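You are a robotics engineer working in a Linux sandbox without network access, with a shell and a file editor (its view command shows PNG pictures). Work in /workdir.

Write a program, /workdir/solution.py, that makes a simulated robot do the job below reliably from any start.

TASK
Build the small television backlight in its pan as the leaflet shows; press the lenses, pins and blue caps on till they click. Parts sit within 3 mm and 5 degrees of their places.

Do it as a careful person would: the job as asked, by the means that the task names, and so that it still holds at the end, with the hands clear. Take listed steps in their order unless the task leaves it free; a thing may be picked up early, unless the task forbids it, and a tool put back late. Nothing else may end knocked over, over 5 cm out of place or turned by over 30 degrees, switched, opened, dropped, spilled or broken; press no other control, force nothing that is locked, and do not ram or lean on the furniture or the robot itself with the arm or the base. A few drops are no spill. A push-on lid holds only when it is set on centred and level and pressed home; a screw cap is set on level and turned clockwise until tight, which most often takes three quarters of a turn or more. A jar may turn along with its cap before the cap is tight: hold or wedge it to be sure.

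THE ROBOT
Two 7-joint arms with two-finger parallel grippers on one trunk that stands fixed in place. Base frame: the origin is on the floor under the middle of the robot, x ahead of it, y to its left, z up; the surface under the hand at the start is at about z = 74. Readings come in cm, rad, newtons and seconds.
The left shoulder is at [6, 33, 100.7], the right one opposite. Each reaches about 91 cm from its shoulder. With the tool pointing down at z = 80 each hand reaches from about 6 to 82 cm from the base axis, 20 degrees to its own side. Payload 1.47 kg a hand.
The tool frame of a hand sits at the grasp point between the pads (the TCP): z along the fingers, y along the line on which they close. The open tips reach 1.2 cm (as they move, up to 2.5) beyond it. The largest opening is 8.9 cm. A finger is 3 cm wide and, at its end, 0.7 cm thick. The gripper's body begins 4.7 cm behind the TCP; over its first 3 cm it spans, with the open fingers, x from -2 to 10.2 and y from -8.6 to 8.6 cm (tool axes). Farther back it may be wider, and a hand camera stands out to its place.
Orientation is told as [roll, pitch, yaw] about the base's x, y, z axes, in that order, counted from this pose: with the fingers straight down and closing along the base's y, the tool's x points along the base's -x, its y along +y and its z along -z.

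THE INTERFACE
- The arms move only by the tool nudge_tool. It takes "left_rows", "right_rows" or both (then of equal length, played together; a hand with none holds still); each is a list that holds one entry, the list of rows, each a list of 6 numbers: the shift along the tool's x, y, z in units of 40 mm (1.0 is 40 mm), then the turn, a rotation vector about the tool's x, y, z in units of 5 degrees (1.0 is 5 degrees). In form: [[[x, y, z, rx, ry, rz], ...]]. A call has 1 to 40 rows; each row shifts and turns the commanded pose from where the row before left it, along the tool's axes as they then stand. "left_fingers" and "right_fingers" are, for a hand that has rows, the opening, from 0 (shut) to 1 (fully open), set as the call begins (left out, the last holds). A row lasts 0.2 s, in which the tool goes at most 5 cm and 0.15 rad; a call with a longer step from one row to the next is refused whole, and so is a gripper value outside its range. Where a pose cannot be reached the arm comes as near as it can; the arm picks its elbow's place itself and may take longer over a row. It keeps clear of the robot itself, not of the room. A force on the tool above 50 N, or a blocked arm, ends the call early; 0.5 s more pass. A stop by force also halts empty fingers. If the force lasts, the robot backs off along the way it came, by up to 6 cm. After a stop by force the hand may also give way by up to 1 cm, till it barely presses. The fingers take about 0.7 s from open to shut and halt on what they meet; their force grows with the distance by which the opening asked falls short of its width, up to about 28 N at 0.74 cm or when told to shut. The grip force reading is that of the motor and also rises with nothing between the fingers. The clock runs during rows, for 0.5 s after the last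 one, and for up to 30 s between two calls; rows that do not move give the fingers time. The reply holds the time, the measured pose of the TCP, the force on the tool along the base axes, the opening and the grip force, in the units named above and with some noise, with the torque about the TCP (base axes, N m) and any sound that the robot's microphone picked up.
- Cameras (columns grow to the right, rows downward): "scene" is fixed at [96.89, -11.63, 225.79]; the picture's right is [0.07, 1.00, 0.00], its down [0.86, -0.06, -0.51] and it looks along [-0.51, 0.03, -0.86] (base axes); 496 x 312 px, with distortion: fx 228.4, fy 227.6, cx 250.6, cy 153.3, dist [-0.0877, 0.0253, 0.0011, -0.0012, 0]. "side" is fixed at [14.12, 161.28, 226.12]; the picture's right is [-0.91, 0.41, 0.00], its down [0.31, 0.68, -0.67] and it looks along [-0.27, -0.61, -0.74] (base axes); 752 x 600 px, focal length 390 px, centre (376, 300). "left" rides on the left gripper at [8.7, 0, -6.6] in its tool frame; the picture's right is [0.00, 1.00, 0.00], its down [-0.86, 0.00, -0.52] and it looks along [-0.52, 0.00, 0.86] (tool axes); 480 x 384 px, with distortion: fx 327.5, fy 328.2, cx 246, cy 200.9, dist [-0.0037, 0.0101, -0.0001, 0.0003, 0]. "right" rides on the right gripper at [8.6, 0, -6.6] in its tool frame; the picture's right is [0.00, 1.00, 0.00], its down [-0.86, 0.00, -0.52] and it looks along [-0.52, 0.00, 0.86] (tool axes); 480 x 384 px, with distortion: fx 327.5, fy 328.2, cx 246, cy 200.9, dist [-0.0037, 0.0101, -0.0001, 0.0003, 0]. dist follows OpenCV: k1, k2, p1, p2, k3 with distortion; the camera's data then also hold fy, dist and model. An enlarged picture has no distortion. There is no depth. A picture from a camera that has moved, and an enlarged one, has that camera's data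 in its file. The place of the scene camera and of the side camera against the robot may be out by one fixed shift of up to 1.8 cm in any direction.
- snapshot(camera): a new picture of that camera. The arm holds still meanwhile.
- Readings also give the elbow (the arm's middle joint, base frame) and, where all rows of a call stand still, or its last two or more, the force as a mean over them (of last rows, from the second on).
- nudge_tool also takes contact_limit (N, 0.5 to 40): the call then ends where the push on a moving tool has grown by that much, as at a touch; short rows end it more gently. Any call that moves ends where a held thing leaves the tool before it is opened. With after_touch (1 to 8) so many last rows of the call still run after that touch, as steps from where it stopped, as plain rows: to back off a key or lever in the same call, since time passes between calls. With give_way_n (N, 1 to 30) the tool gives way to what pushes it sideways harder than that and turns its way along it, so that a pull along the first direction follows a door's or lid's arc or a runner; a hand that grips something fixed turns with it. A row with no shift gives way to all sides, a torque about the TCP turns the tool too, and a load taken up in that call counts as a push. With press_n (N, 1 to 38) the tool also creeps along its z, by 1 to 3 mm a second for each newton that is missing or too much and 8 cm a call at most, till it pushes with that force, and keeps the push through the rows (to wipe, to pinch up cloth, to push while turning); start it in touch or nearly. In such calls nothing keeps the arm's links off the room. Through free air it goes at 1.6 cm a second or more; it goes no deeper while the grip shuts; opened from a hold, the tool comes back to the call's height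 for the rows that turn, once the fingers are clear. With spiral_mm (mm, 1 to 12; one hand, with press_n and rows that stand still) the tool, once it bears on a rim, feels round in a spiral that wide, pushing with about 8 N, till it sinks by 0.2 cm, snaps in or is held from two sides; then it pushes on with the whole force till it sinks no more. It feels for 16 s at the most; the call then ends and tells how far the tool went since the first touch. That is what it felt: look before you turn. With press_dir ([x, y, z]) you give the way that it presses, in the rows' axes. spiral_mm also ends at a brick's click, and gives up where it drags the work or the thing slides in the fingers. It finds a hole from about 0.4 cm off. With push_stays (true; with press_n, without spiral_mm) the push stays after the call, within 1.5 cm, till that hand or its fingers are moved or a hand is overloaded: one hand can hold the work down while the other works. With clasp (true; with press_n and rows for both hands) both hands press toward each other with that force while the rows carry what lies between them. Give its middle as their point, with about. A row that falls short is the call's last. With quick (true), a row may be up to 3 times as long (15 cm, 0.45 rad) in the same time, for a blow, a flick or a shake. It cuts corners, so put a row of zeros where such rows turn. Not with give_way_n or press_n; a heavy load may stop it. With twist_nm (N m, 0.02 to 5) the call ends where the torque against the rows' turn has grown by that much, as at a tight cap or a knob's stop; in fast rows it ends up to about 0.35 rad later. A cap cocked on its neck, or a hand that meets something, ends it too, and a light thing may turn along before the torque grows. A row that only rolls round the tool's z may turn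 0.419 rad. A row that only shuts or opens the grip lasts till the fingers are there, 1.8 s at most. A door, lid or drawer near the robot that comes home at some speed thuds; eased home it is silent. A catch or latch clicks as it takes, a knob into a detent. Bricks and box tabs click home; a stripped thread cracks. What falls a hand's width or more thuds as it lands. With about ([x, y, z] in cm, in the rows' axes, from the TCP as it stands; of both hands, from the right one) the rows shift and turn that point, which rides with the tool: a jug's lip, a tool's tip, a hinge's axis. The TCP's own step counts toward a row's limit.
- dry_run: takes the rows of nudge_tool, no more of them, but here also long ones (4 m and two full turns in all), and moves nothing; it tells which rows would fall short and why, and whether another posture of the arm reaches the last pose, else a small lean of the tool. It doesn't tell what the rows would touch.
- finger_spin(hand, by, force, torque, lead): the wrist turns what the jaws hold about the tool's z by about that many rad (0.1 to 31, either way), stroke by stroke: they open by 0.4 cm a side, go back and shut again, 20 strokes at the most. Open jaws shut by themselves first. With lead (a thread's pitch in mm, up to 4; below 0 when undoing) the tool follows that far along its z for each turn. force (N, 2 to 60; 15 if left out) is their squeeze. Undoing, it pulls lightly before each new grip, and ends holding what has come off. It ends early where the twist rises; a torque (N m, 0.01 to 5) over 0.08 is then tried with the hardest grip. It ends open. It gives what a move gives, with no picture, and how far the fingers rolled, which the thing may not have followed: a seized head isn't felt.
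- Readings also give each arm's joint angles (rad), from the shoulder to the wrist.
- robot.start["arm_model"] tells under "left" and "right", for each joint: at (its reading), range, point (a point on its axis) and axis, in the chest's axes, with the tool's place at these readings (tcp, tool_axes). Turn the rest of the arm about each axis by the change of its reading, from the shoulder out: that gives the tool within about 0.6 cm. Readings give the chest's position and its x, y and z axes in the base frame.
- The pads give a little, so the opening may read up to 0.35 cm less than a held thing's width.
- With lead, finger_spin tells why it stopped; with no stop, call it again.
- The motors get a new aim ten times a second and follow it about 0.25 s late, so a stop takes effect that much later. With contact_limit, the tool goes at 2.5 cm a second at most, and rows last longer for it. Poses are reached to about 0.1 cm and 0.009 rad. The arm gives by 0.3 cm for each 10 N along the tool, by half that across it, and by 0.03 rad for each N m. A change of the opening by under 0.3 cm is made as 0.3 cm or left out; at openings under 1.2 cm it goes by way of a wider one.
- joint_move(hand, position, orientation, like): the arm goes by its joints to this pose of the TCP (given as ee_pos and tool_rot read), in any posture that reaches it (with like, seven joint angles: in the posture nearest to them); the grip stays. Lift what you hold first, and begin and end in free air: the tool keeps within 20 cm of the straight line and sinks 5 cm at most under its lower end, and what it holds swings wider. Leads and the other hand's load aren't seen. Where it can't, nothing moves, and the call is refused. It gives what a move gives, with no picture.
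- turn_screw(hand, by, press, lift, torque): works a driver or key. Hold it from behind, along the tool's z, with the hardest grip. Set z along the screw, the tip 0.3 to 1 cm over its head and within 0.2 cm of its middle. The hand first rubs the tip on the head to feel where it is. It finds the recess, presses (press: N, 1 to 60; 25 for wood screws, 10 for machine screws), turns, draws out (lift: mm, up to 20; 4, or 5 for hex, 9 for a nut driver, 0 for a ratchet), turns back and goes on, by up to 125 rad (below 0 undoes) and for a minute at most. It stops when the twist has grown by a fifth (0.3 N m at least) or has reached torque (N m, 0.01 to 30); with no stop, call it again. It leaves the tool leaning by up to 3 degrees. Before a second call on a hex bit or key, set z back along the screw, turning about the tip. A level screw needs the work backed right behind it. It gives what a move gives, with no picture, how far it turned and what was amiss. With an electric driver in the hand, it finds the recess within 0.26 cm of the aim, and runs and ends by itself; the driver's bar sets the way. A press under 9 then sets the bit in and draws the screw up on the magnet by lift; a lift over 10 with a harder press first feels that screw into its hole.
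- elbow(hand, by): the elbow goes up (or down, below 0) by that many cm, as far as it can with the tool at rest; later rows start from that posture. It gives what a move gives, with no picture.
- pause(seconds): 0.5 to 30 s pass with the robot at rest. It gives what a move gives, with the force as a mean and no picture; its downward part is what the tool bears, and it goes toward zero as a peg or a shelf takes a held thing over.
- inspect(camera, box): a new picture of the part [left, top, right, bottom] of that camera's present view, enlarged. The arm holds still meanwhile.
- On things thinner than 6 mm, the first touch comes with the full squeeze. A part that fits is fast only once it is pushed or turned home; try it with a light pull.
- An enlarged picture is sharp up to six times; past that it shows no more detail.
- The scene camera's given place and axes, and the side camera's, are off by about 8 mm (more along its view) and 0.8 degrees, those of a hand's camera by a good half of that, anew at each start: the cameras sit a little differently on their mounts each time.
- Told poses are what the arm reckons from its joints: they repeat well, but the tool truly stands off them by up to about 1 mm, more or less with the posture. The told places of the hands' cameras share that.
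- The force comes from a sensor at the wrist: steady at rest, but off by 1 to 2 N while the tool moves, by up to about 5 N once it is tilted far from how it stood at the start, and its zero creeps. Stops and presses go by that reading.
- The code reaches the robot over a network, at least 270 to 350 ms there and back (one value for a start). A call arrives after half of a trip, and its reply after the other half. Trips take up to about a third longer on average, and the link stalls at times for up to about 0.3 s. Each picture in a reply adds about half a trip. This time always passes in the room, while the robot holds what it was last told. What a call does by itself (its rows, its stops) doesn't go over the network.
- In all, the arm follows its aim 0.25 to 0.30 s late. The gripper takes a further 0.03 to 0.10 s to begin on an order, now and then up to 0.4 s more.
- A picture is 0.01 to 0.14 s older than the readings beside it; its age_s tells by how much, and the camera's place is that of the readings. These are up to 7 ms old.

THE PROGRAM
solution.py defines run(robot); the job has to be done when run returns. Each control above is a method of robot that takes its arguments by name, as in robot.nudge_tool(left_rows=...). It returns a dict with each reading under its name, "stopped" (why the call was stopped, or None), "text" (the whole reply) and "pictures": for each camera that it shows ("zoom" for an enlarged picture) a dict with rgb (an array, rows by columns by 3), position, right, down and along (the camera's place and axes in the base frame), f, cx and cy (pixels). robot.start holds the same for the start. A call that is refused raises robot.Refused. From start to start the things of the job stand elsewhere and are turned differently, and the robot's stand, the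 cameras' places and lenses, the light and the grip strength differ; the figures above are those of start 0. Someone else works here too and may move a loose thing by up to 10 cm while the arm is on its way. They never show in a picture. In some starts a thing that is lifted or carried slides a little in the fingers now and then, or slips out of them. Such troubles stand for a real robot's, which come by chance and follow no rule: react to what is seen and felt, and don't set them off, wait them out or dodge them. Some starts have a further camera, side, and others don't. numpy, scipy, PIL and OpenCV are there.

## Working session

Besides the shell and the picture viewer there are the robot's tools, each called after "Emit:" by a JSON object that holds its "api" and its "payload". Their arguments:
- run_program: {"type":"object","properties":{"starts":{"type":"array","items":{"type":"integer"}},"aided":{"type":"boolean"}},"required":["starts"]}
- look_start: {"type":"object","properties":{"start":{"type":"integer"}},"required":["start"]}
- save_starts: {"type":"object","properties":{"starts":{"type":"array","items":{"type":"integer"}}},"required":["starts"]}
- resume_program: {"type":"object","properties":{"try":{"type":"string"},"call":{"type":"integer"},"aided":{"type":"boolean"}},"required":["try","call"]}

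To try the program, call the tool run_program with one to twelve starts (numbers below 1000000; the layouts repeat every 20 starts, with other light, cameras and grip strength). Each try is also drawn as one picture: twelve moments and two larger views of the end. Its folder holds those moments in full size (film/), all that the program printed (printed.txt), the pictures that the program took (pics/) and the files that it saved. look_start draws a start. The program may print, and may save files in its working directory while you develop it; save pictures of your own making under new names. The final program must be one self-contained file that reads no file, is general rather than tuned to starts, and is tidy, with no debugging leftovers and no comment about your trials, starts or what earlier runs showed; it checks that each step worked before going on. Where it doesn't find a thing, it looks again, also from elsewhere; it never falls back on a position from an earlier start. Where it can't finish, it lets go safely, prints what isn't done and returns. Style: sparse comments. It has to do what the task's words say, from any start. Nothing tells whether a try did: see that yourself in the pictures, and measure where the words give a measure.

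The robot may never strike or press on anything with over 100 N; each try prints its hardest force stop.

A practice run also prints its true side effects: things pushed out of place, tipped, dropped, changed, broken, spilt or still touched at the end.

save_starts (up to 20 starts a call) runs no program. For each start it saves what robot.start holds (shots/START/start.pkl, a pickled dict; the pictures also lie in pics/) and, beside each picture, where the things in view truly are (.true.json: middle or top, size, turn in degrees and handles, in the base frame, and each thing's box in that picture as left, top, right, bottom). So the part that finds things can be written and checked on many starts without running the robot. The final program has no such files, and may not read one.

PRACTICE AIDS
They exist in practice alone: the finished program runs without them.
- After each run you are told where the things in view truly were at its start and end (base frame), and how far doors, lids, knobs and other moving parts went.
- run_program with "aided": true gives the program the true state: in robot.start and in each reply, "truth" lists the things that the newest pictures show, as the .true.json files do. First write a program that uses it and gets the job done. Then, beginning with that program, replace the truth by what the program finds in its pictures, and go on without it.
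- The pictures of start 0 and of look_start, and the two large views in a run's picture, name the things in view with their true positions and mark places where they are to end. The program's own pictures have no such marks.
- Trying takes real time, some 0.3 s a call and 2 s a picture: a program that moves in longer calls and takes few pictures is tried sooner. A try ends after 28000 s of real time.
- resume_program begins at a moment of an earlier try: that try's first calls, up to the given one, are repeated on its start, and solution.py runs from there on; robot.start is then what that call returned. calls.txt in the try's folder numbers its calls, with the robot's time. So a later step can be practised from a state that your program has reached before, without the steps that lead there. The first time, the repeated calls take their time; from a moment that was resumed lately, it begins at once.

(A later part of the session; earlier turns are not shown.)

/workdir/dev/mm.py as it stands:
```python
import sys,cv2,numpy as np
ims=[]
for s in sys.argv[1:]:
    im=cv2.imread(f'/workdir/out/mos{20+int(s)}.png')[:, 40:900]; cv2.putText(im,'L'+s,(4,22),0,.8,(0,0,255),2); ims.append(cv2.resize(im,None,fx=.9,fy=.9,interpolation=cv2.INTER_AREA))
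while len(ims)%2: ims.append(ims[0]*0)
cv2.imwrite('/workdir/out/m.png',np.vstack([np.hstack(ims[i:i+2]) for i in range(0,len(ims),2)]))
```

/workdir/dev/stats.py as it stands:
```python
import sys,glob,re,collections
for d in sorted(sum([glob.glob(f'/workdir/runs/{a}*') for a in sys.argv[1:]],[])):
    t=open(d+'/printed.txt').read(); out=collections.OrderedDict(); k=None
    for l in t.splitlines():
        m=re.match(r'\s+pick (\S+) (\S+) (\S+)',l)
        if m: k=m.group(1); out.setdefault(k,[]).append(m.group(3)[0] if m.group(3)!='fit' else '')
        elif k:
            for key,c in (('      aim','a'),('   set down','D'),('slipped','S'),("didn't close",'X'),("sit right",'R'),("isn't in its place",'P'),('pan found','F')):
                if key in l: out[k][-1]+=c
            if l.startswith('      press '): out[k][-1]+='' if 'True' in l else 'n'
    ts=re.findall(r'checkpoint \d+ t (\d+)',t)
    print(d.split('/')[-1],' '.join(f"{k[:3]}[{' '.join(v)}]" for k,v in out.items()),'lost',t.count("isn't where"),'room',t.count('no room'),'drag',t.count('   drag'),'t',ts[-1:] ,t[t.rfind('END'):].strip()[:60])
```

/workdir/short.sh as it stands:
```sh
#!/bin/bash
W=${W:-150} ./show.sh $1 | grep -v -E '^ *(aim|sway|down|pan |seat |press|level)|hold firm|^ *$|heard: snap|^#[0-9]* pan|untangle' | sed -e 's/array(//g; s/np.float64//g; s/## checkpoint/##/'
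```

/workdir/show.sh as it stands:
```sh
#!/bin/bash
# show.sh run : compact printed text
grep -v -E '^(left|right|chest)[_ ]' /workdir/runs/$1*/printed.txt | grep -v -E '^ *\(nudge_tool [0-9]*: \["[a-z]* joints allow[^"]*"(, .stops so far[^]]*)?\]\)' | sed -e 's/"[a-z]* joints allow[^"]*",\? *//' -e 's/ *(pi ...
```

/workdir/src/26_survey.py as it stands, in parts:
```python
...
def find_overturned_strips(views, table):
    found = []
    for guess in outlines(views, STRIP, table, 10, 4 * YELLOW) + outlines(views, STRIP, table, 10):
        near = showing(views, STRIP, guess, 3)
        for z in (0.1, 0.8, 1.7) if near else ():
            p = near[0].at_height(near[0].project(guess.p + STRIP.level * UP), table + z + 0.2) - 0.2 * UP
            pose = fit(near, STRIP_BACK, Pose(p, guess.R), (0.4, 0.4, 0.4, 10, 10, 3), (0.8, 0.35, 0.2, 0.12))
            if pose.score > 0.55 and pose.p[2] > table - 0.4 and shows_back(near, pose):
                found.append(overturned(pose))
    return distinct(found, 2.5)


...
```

```bash
cd /workdir && sed -i 's/if pose.score > 0.55 and pose.p\[2\] > table - 0.4 and shows_back/if pose.score > 0.58 and pose.p[2] > table - 0.4 and shows_back/' src/26_survey.py && ./short.sh 025_start89 | head -60; ./short.sh 025_start83 | head -50; grep -E "^(===|START|start)" alltruth.txt | head -3; head -30 alltruth.txt
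```

```text
#1 #2 #3 #4 #5 #6 #7 #8 #9 #10 [('strip', [50.0, 2.6, 74.6]), ('strip', [56.6, -40.8, 74.0]), ('strip', [55.5, -37.2, 74.0]), ('pin', [66.4, .3, 74.8]
## 24 t 43 done 0
#11 #12 strip .93 2 [49.97 2.61 74.56] 7.02
 pick strip left fit 1.6 [47.6 3.3 77. ] [-19. 36. 2.]
 short -.09 True width 1.80 [-.7 -1.9 5. ]
 DEV DROP at [69.65 -6.93 81.02]
strip: it slipped out of the fingers
#14 #15 #16 search strip [([68.9, -6.9, 74.7]), (.68))]
## 51 t 105 done 0
#17 #18 strip .7 1 [69.01 -6.77 74.61] 9.92
#19 strip .7 2 [69.03 -6.82 74.73] 11.82
 pick strip left fit 1.3 [68.9 -6.7 77.3] [-35. 29. -.]
 short .02 True width 1.80 [ .2 -1.3 4.2]
#23 seated .65 pan .93 [[-.01, .08, -.24], [-.01, .09, -.26], [.05, .08, -.04], [.05, .09, -.06]]
## 77 t 151 done 1
#24 #25 strip .91 2 [ 56.66 -40.82 74.06] 5.90
 pick strip right fit 8.0 [ 55.7 -41.5 76.8] [18. 29. 7.]
 short .23 True width .44 [ 1.1 -.3 3.9]
strip: the fingers didn't close on it
## 91 t 176 done 1
#26 #27 strip .78 2 [ 55.52 -37.22 74.07] 3.38
 pick strip right fit 2.6 [ 54.7 -38. 76.8] [46. 29. -.]
 short .25 True width .00 [. 1.4 3.1]
strip: the fingers didn't close on it
## 103 t 193 done 1
#28 #29 strip .87 2 [ 56.54 -40.43 74.08] 3.05
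#30 strip .86 2 [ 56.53 -40.44 74.1 ] 3.07
 pick strip right fit 4.9 [ 57.7 -40. 76.7] [22. 22. .]
 short .15 True width 1.80 [-1. 1.8 4.5]
 (nudge_tool 118: ['stopped in row 13 (right hand): the held thing left the tool; the commanded pose is now the measured one'])
strip: it slipped out of the fingers
#32 #33 #34 search strip []
#35 #36 #37 #38 #39 #40 #41 #42 #43 #44 search strip []
#45 #46 #47 #48 #49 #50 (nudge_tool 162: ['right hand out of reach, approached as far as the arm can: row 14 (row 14: joint 1 at its end (1 is at the 
 (nudge_tool 163: ['right hand out of reach, approached as far as the arm can: row 1 (row 1: joint 1 at its end (1 is at the shoulder); short by 1.0 c
#51 #52 #53 #54 #55 #56 #57 #58 #59 #60 #61 search strip []
## 184 t 324 done 1
#62 #63 strip .83 2 [ 55.43 -37.33 74.03] 3.17
 pick strip right fit 5.0 [ 53.5 -39.3 76.7] [44. 22. -.]
 short .19 True width .00 [-1. .4 5.6]
strip: the fingers didn't close on it
## 196 t 350 done 1
#65 strip .88 2 [ 55.33 -37.11 74.03] 1.46
#66 strip .87 2 [ 55.32 -37.13 74.04] 1.60
 pick strip right fit 6.1 [ 55.8 -36.8 76.7] [40. 15. .]
 short .14 True width 1.76 [-.2 .1 4.4]
 draw out [-.08 -.9 . ]
#70 (nudge_tool 221: ['stopped in row 4 (right hand): the held thing left the tool; the commanded pose is now the measured one'])
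strip: it slipped out of the fingers
#71 #72 #73 search strip [([67. , . , 74.2]), (.75))]
## 227 t 407 done 1
#74 #75 strip .65 0 [67.05 .13 74.13] 2.06
 TRUE ([67.1, .1, 74.2], 180, -86.0)
strip: it isn't where it was seen
#76 #77 #78 search strip [([67.1, .1, 73.9]), (.72))]
## 243 t 439 done 1
#79 #80 strip .72 0 [67.05 .14 74.07] .66
 TRUE ([67.1, .1, 74.2], 180, -86.0)
strip: it isn't where it was seen
#81 #82 #83 search strip [([67.1, .1, 73.9]), (.72))]
#1 #2 #3 #4 #5 #6 #7 #8 #9 #10 [('strip', [57.8, -36.0, 74.0]), ('strip', [53.4, -8.9, 75.8]), ('strip', [60.2, -29.2, 74.0]), ('pin', [48.5, 36.4, 74
## 23 t 43 done 0
#11 #12 strip .92 2 [53.43 -8.98 75.41] 7.05
 pick strip left fit 2.0 [49.9 -7.7 78.6] [-18. 22. -2.]
 short -.04 False width 1.80 [-.1 -.2 . ]
 DEV DROP at [58.76 -8.68 78.79]
strip: it slipped out of the fingers
#14 #15 #16 search strip [([58.6, -8.4, 75.5]), (.95))]
## 49 t 107 done 0
#17 #18 strip .94 2 [58.57 -8.52 75.46] 9.32
 pick strip left fit 4.8 [57. -7.6 78. ] [-46. 43. 9.]
 short -.15 True width 1.80 [-.4 -.9 4.2]
 DEV DROP at [71.53 -7.95 78.98]
strip: it slipped out of the fingers
#20 #21 #22 search strip [([71.5, -7.4, 74.7]), (.71))]
## 75 t 158 done 0
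#23 #24 strip .83 2 [71.43 -7.58 74.63] 2.69
 pick strip left fit 2.0 [69.5 -6.8 77.5] [-22. 29. .]
 short .18 True width 1.80 [ . -1.2 4.6]
#28 seated .75 pan .91 [[-.03, .03, .03], [-.03, .04, -.03], [.05, .03, -.15], [.05, .04, -.2]]
## 99 t 203 done 1
#30 strip .89 0 [ 60.17 -29.37 73.76] .52
strip: there is no room for the fingers
## 107 t 220 done 1
#31 #32 strip .92 2 [ 57.8 -36.15 73.89] 1.08
 pick strip right fit 3.3 [ 57.6 -38.3 76.8] [84. 29. -.]
 short .16 True width 1.76 [-.9 -.7 4.5]
 (nudge_tool 120: ['stopped in row 15 (right hand): the held thing left the tool; the commanded pose is now the measured one'])
strip: it slipped out of the fingers
#34 #35 #36 search strip []
#37 #38 #39 #40 #41 #42 #43 #44 #45 #46 search strip []
#47 #48 #49 #50 #51 #52 #53 #54 #55 #56 #57 #58 #59 #60 #61 #62 #63 search strip []
## 184 t 358 done 1
#64 large .73 [ 55.99 -38.05 74.09] .84
 pick frame right fit .2 [ 50.1 -43.4 76.7] [-82. -. .]
 short -.02 False width 1.60 [-.6 -.1 .1]
 set down [ 61.57 -51.11 76.73] [ . -.11 .11] .00
#66 #67 strip .88 2 [ 60.15 -29.35 74.03] 1.43
 pick strip right fit 2.2 [ 58.5 -28.1 76.8] [-37. 29. -.]
 short .19 True width 1.76 [-3.2 -1.8 6.8]
 circled .09 [-3.9 .1 6.8]
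#71 seated .76 pan .85 [[-.01, .0, -.25], [-.01, -.01, -.23], [-.05, -.0, .01], [-.05, -.01, .03]]
## 222 t 438 done 2
#72 #73 #74 #75 #76 #77 #78 #79 #80 #81 search strip [([ 45.5, -43.5, 74. ]), (.85))]
 TRUE? ([69.0, -13.0, 75.9], 166, 84.0) False
#82 #83 strip .68 0 [ 45.49 -42.59 73.91] .78
 TRUE ([69.0, -13.0, 75.9], 166, 84.0)
strip: it isn't where it was seen
#84 #85 #86 search strip [([ 45.5, -48.6, 73.8]), (.56))]
 TRUE? ([69.0, -13.0, 75.9], 166, 84.0) ([69.0, -13.0, 75.9], 166, 84.0)
== 0
   small backlight pan [70.3, -17.2, 76.3] -91.0 0 [74.0, 78.7]
   short light strip [48.6, -25.0, 75.7] 49.0 20 [74.0, 77.5]
   short light strip [47.3, -43.3, 74.8] 4.0 28 [74.0, 75.6]
   short light strip [74.6, 8.6, 74.3] 54.0 0 [74.1, 74.4]
   small white reflector [73.3, 12.9, 74.9] -82.0 0 [74.0, 75.7]
   small diffuser [74.6, -45.0, 76.1] -91.0 0 [76.0, 76.2]
   black panel frame [55.2, -44.0, 74.4] -93.0 0 [74.0, 74.9]
   support pin [76.8, -1.2, 74.5] -139.0 106 [73.4, 75.6]
   support pin [69.2, -1.2, 74.5] 14.0 106 [73.4, 75.6]
   blue push cap [52.4, -5.8, 74.6] -142.0 0 [74.0, 75.2]
   lenses [[53.6, 19.5, 75.8], [53.6, 15.5, 75.8], [53.6, 11.5, 75.8], [58.6, 19.5, 75.8], [58.6, 15.5, 75.8], [58.6, 11.5, 75.8]]
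== 1
   small backlight pan [69.3, -16.1, 76.3] 90.0 0 [74.0, 78.7]
   short light strip [72.3, 14.9, 75.2] -35.0 11 [74.1, 76.2]
   short light strip [61.0, 9.1, 75.5] 152.0 15 [74.1, 76.9]
   short light strip [49.5, -19.4, 75.8] -33.0 0 [75.6, 75.9]
   small white reflector [69.0, 13.1, 74.9] 179.0 0 [74.0, 75.7]
   small diffuser [73.1, -48.8, 76.1] -84.0 0 [76.0, 76.2]
   black panel frame [54.7, -47.7, 74.4] -94.0 0 [74.0, 74.9]
   support pin [59.9, -1.0, 74.5] -132.0 106 [73.4, 75.7]
   support pin [59.3, 21.5, 74.5] 159.0 106 [73.3, 75.8]
   blue push cap [44.1, -6.6, 74.6] 28.0 0 [74.0, 75.2]
   lenses [[48.6, 19.5, 75.8], [48.6, 15.5, 75.8], [48.6, 11.5, 75.8], [53.6, 19.5, 75.8], [53.6, 15.5, 75.8], [53.6, 11.5, 75.8]]
== 2
   small backlight pan [70.1, -6.0, 76.3] -90.0 0 [74.0, 78.7]
   short light strip [54.2, -15.1, 75.0] 32.0 0 [74.8, 75.1]
   short light strip [80.0, -9.1, 74.2] -176.0 0 [74.0, 74.3]
   short light strip [53.3, -35.3, 74.8] 91.0 7 [74.0, 75.5]
   small white reflector [76.6, 32.4, 74.9] 87.0 0 [74.0, 75.7]
```

```bash
cd /workdir && python3 dev/stats.py 022 024 025 | cut -c1-260; sed -n '/^== 9$/,/^== 10/p;/^== 3$/,/^== 4/p' alltruth.txt
```

```text
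022_start68 str[D a a aa] len[a a a a a sD sD sD a] ref[a] pin[tD sD tD an an] dif[FaR aR aR] lost 6 room 1 drag 1 t ['1092'] END {'diffuser': 1, 'frame': 1, 'cap': 4}
022_start69 str[a S X X] lost 2 room 1 drag 0 t ['338'] END {'strip': 2, 'lens': 6, 'reflector': 1, 'pin': 2, 'diffu
022_start70 str[a D D a a] len[a a a a a annFannFannD sX X] lost 3 room 2 drag 1 t ['724'] END {'lens': 1, 'reflector': 1, 'pin': 2, 'diffuser': 1, 'fr
022_start71 str[S D a a a] len[a a a a a a] ref[a] pin[sD tD tD sD tD] lost 2 room 1 drag 1 t ['731'] END {'pin': 2, 'diffuser': 1, 'frame': 1, 'cap': 4}
022_start72 str[a aD aaa a] len[a a X X a a tD a annannannannD a] ref[a] pin[tD tD a] lost 6 room 1 drag 0 t ['1145'] END {'pin': 1, 'diffuser': 1, 'frame': 1, 'cap': 4}
022_start73 str[a S a] lost 0 room 7 drag 0 t ['195'] END {'strip': 1, 'lens': 6, 'reflector': 1, 'pin': 2, 'diffu
022_start74 str[a a a] len[a a a a S a S a] ref[a] pin[tD tD a a] dif[a] fra[a] cap[tD tD a a a a] lost 1 room 0 drag 0 t ['1050'] END {}
022_start75 str[a a a] len[a a a a sD a sD a] ref[a] pin[tD tD sD a a] cap[D a a a a] dif[a] fra[a] lost 1 room 0 drag 0 t ['996'] END {}
022_start76 str[a a X a] len[a a a a a a] ref[a] pin[tX tDS tD a tD] lost 5 room 1 drag 1 t ['900'] END {'pin': 1, 'diffuser': 1, 'frame': 1, 'cap': 4}
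022_start77 str[a a a] len[sD a a a sD a sD sD a sD sD a] ref[a] pin[tD tD a tD a] dif[a] fra[a] cap[anna a a a] lost 1 room 5 drag 2 t ['1240'] END {}
022_start78 str[D a a D a] len[S a a a a a sD sD a] ref[a] pin[sD tD a sD tD] lost 4 room 0 drag 0 t ['949'] END {'pin': 1, 'diffuser': 1, 'frame': 1, 'cap': 4}
022_start79 str[a a S a] len[a a a a a a] ref[a] pin[tD tD a anna] dif[D a] fra[a] cap[a a a a] lost 0 room 0 drag 0 t ['1038'] END {}
024_start21 str[D] len[s   s s    t   sX t] lost 1 room 0 drag 0 t [] END
024_start25 str[D] len[         s] lost 7 room 0 drag 0 t [] END
024_start26 str[D] len[ s  s   t s s t s t] lost 4 room 0 drag 0 t [] END
024_start32 str[D] len[S  s  sS   s sS] lost 4 room 0 drag 0 t [] END
024_start37 str[D] len[S S     s s  ] lost 3 room 1 drag 0 t [] END
025_start80 str[S a DS a a] len[S a S S a a sD sD sD sD sD sD sD sD] lost 0 room 1 drag 0 t ['748'] END {'lens': 3, 'reflector': 1, 'pin': 2, 'diffuser': 1, 'fr
025_start82 str[a S S a] lost 1 room 8 drag 7 t ['398'] END {'strip': 1, 'lens': 6, 'reflector': 1, 'pin': 2, 'diffu
025_start83 str[S S a S a] fra[D] lost 9 room 1 drag 0 t ['643'] END {'strip': 1, 'lens': 6, 'reflector': 1, 'pin': 2, 'diffu
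025_start84 str[a S S aD a a] len[D S S a a S sD sD sD sD sD sD sD sD] lost 1 room 1 drag 1 t ['799'] END {'lens': 4, 'reflector': 1, 'pin': 2, 'diffuser': 1, 'fr
025_start87 str[S a a a] len[S a a a S S sD sD sD sD sD sD a sD sD sD sD sD sD sD sD sD] lost 1 room 0 drag 0 t ['995'] END {'lens': 2, 'reflector': 1, 'pin': 2, 'diffuser': 1, 'fr
025_start88 str[D a S S a a] len[a a a a S S] lost 3 room 5 drag 3 t ['726'] END {'lens': 2, 'reflector': 1, 'pin': 2, 'diffuser': 1, 'fr
025_start89 str[S a X X S X S] lost 3 room 1 drag 0 t ['480'] END {'strip': 2, 'lens': 6, 'reflector': 1, 'pin': 2, 'diffu
025_start90 str[a a S a] len[a a S a a S sD sD sD sD sD sD sD sD] lost 0 room 0 drag 0 t ['708'] END {'lens': 2, 'reflector': 1, 'pin': 2, 'diffuser': 1, 'fr
025_start92 str[a a S a] len[S S a a S a sD sD sD sD sD sD sD sD sD] lost 0 room 0 drag 0 t ['738'] END {'lens': 3, 'reflector': 1, 'pin': 2, 'diffuser': 1, 'fr
025_start96 str[D a a X S X X] lost 0 room 5 drag 0 t ['336'] END {'strip': 1, 'lens': 6, 'reflector': 1, 'pin': 2, 'diffu
== 3
   small backlight pan [71.7, -7.8, 76.3] -90.0 0 [74.0, 78.7]
   short light strip [53.6, -8.9, 75.6] -109.0 7 [74.8, 76.4]
   short light strip [57.8, -36.1, 74.2] -6.0 0 [74.0, 74.3]
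   short light strip [60.2, -29.3, 74.2] -127.0 0 [74.0, 74.3]
   small white reflector [69.8, 17.1, 74.9] -98.0 0 [74.0, 75.7]
   small diffuser [80.7, -38.1, 76.1] -74.0 0 [76.0, 76.2]
   black panel frame [56.0, -38.0, 74.6] 98.0 1 [74.0, 75.3]
   support pin [48.6, 36.6, 73.5] 146.0 180 [72.4, 74.6]
   support pin [50.1, 13.8, 74.8] 131.0 83 [73.8, 75.7]
   blue push cap [64.7, 30.8, 74.6] 180.0 0 [74.0, 75.2]
   lenses [[53.6, 29.5, 75.8], [53.6, 25.5, 75.8], [53.6, 21.5, 75.8], [58.6, 29.5, 75.8], [58.6, 25.5, 75.8], [58.6, 21.5, 75.8]]
== 4
== 9
   small backlight pan [69.6, -13.2, 76.3] -92.0 0 [74.0, 78.7]
   short light strip [50.0, 2.5, 74.8] -108.0 7 [74.0, 75.6]
   short light strip [56.7, -40.8, 74.2] 111.0 5 [74.0, 74.5]
   short light strip [55.6, -37.2, 74.2] 136.0 0 [74.0, 74.3]
   small white reflector [75.8, 13.8, 74.9] -101.0 0 [74.0, 75.7]
   small diffuser [74.7, -40.1, 76.1] -95.0 0 [76.0, 76.2]
   black panel frame [56.4, -43.2, 74.5] -95.0 0 [74.0, 75.1]
   support pin [66.7, -0.2, 74.5] -88.0 106 [73.4, 75.6]
   support pin [56.4, 10.4, 75.3] -88.0 106 [74.2, 76.4]
   blue push cap [81.2, -3.8, 74.6] 101.0 0 [74.0, 75.2]
   lenses [[53.6, 24.5, 75.8], [53.6, 20.5, 75.8], [53.6, 16.5, 75.8], [58.6, 24.5, 75.8], [58.6, 20.5, 75.8], [58.6, 16.5, 75.8]]
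== 10
```

```bash
cd /workdir && python3 dev/rv.py 025_start89 3 1 24-29 62-63 65 >/dev/null 2>&1; echo ok
```

```text
ok
```

View /workdir/out/m.png

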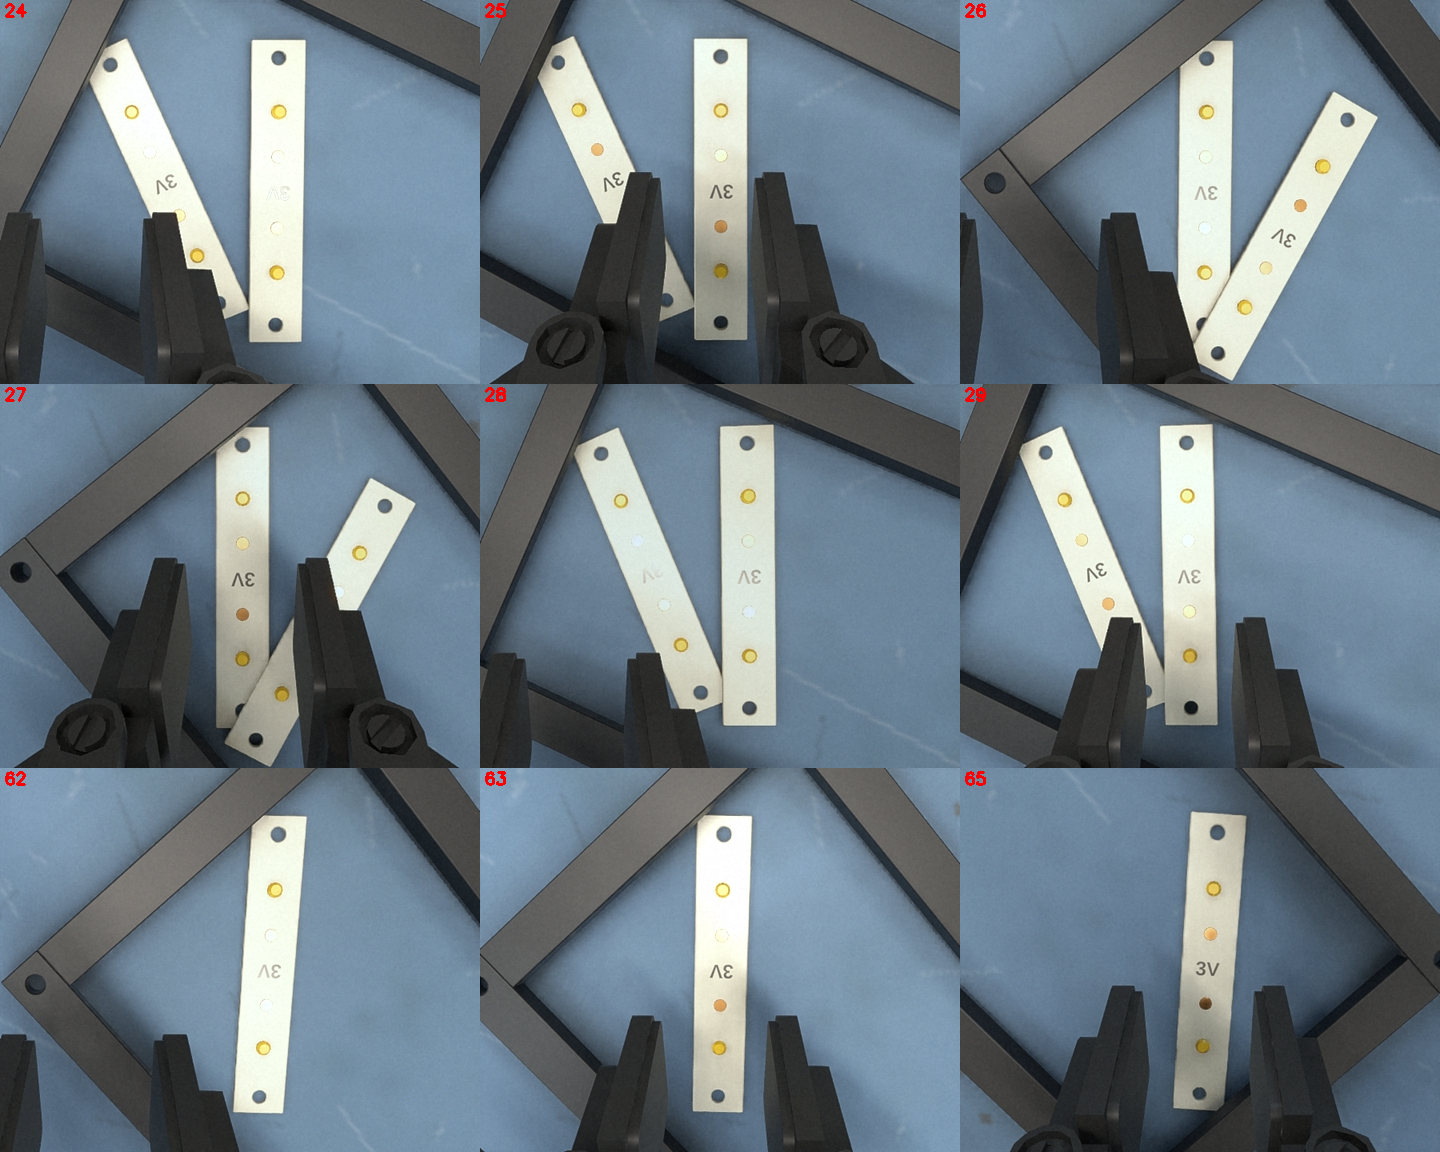

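```bash
cd /workdir && ./short.sh 025_start82 | grep -v -E "^#[0-9]+ *$" | tail -42; ls runs/025_start82/*.pkl; cat dev/t_plan.py; ls /tmp/bench*.pkl | wc -l; ls runs | grep -E "start(2|22|42|62|82)$"
```

```text
#29 #30 strip .83 2 [ 66.56 -16.97 76.68] .88
 pick strip right fit 2.5 [ 65.9 -17.3 79.4] [25. 22. .]
 short .31 True width 1.76 [-.8 . 4.6]
#34 seated .68 pan .90 [[.02, .03, -.05], [.02, .02, -.04], [-.02, .03, -.3], [-.02, .03, -.29]]
## 114 t 215 done 2
#35 #36 strip .91 2 [80.04 -9.02 74.01] 1.55
strip: there is no room for the fingers
## 118 t 220 done 2
 drag strip right [80.58 -8.84 76.99] [17.96 20. . ] [79.87 -6.52 74.15] 0
#37 #38 strip .92 2 [79.99 -7.06 73.97] 1.52
strip: there is no room for the fingers
## 129 t 244 done 2
 drag strip right [80.6 -8.06 76.99] [19.34 20. -. ] [79.82 -4.56 74.15] 0
#39 #40 strip .89 2 [80.02 -5.09 73.97] 3.12
strip: there is no room for the fingers
## 140 t 268 done 2
 drag strip right [80.63 -6.08 76.99] [20.67 20. . ] [78.92 -7.33 74.15] 0
#41 #42 strip .91 2 [79.22 -6.81 74.02] 2.48
strip: there is no room for the fingers
## 152 t 294 done 2
 drag strip right [79.76 -6.62 76.99] [19.69 20. . ] [79.06 -4.31 74.15] 0
#43 #44 strip .9 2 [79.3 -4.88 73.96] 1.59
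strip: there is no room for the fingers
## 165 t 319 done 2
 drag strip right [79.82 -4.68 76.99] [21. 20. .] [79.46 -7.37 74.15] 0
#45 #46 strip .87 2 [79.56 -6.6 74.05] 2.90
strip: there is no room for the fingers
## 178 t 343 done 2
 drag strip right [80.11 -6.4 76.99] [19.75 20. -. ] [79.42 -4.1 74.15] 0
#47 #48 strip .6 0 [79.67 -5.19 73.98] 2.27
 TRUE ([79.6, -4.8, 74.2], 0, -176.0)
strip: it isn't where it was seen
#49 #50 #51 search strip [([79.7, -4.7, 74.2]), (.81))]
## 198 t 390 done 2
#52 #53 strip .9 2 [79.64 -4.73 74.03] 1.75
strip: there is no room for the fingers
## 202 t 398 done 2
 drag strip right [80.17 -4.53 76.99] [21.01 20. -. ] [79.8 -7.23 74.15] 0
#54 #55 strip .62 1 [79.85 -6.26 73.8 ] 3.45
strip: there is no room for the fingers
dev abort
 END {'strip': 1, 'lens': 6, 'reflector': 1, 'pin': 2, 'diffuser': 1, 'frame': 1, 'cap': 4}
runs/025_start82/cams.pkl
runs/025_start82/measured.pkl
runs/025_start82/state_114.pkl
runs/025_start82/state_118.pkl
runs/025_start82/state_129.pkl
runs/025_start82/state_140.pkl
runs/025_start82/state_152.pkl
runs/025_start82/state_165.pkl
runs/025_start82/state_178.pkl
runs/025_start82/state_198.pkl
runs/025_start82/state_202.pkl
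runs/025_start82/state_213.pkl
runs/025_start82/state_23.pkl
runs/025_start82/state_50.pkl
runs/025_start82/state_72.pkl
runs/025_start82/state_92.pkl
from shapefit import *
import time,sys
g=globals()
class R: pass
def mkjob(s):
    r=R(); r.start=pickle.load(open(f'/workdir/shots/{s%20}/start.pkl','rb')); J=Job(r)
    if s<40: th,gr,bare,tr=pickle.load(open(f'/tmp/bench{s}.pkl','rb'))
    else:
        import gzip,glob
        f=min(glob.glob(f'/workdir/runs/*_start{s}/state_*.pkl'),key=lambda f:int(f.split('_')[-1][:-4])); st=pickle.load(gzip.open(f))
        th=[(t[0],*t[1]) for t in st['things']]; tb,bare,tr,gr=st['maps']; gr=np.where(gr>tb+.2,gr.astype(np.float32),74.04).astype(np.float32)
    K={k.name:k for k in list(COUNTS)+[BLOCK]}
    B=J.bench=Bench(74.04); B.things=[Thing(K[n],Pose(p,R_)) for n,p,R_ in th]; B.ground,B.bare,B.covered=gr,bare,tr
    for t in B.things:
        k,P=t.kind,t.pose; lean=angle(P.axis,UP)
        if k in (STRIP,FRAME,REFLECTOR) and lean<4 and P.p[2]<74.4: t.pose=lying(*P.p[:2],74.04,P.yaw)
        if k in (CAP,PIN):
            l=0 if k is CAP and (lean<20 or lean>160) else 90 if k is CAP else 106
            t.pose=resting(k,rot_z(heading(P.axis))@rot_y(l),t.middle,74.04)
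    return J
def desc(t,P):
    c,arm,gr=P; at=attitude((t.pose@gr.pose).R)
    return f'{arm.side[0]} {c:.1f} {gr.use} az{at[0]:.0f} t{at[1]:.0f} r{at[2]:.0f}'
if __name__=='__main__':
  for s in map(int,sys.argv[1:]):
    J=mkjob(s); B=J.bench; t0=time.time(); print('==',s,end='')
    for kind in STEPS:
        seats=list(SEATS[kind][0]); out=''
        if kind is DIFFUSER:
            for cap in B.loose(CAP):
                later = Heights(B.ground, [t for t in B.things if t is not cap and t.kind not in (DIFFUSER, FRAME)] + J.covers())
                beyond = np.abs(B.pan.pose.inv()(cap.middle)[:2]) - (11.3, 7.3)
                if beyond.max() < 2.5 or not J.plan(cap, [], heights=later):
                    P=J.plan(cap,[]); out+=f' [early cap @{cap.pose.p[:2].round()} {desc(cap,P) if P else "NONE"}]'; B.things.remove(cap)
        for t in sorted(B.loose(kind),key=lambda t:-t.pose.p[2]):
            P=J.plan(t,seats); seat=seats[0]; where=f'@{t.pose.p[0]:.0f},{t.pose.p[1]:.0f} lean{angle(t.pose.axis,UP):.0f}'
            if P:
                c,arm,gr=P
                S=plan_seat(arm,B.heights(t),B.pan.pose,kind,gr.pose.inv(),gr.width,seats) if gr.use=='fit' else None
                if S: seat=S[1]
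                if c>(6 if kind is not PIN else 20): out+=f' [{desc(t,P)}{"" if S or gr.use!="fit" else "!"} {where}]'
            else:
                out+=f' [NONE {where}'
                for _ in range(3):
                    t1=time.time(); D=(kind is STRIP or kind.round) and plan_drag(J.arms,B,t,seats)
                    for o in J.neighbours(t) if not D or D[0]>40 else ():
                        if J.plan(t, seats, heights=B.heights(t, o)) and J.plan(o, []):
                            c,arm,gr=J.plan(o,[]); arm.at=arm.goal=o.pose@gr.pose; arm.width=gr.width; arm.take(o,gr)
                            T=plan_rest(arm,J.nearest(B.pan.pose.p),B,[t,*J.covers()]); Q=T@arm.hold
                            out+=f' move {o.kind.name} {o.pose.p[:2].round()} y{o.pose.yaw:.0f} -> {Q.p[:2].round()} y{Q.yaw:.0f}'; o.pose=Q; break
                    else:
                        if D:
                            t.pose=D[1][-1]@t.pose; out+=f' drag c{D[0]:.0f} {t.pose.p[:2].round(1)} spin{D[1][-1].yaw:.0f} {attitude(D[3].R).round()} {time.time()-t1:.0f}s'
                            if kind is STRIP: t.pose=lying(*t.pose.p[:2],np.percentile(B.heights(t).at(t.pose(STRIP.underside)),70),t.pose.yaw)
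                    if J.plan(t,seats): break
                P=J.plan(t,seats); out+=f' then {desc(t,P) if P else None}]'
            seats.remove(seat); t.seat=seat; t.pose=B.pan.pose@seat
        if out: print('\n   ',kind.name,out,end='')
    print('  ',round(time.time()-t0,1),flush=True)
20
010_start22
021_start62
025_start82
```

```bash
cd /workdir && python3 dev/mm.py 2 >/dev/null 2>&1; echo ok
```

```text
ok
```

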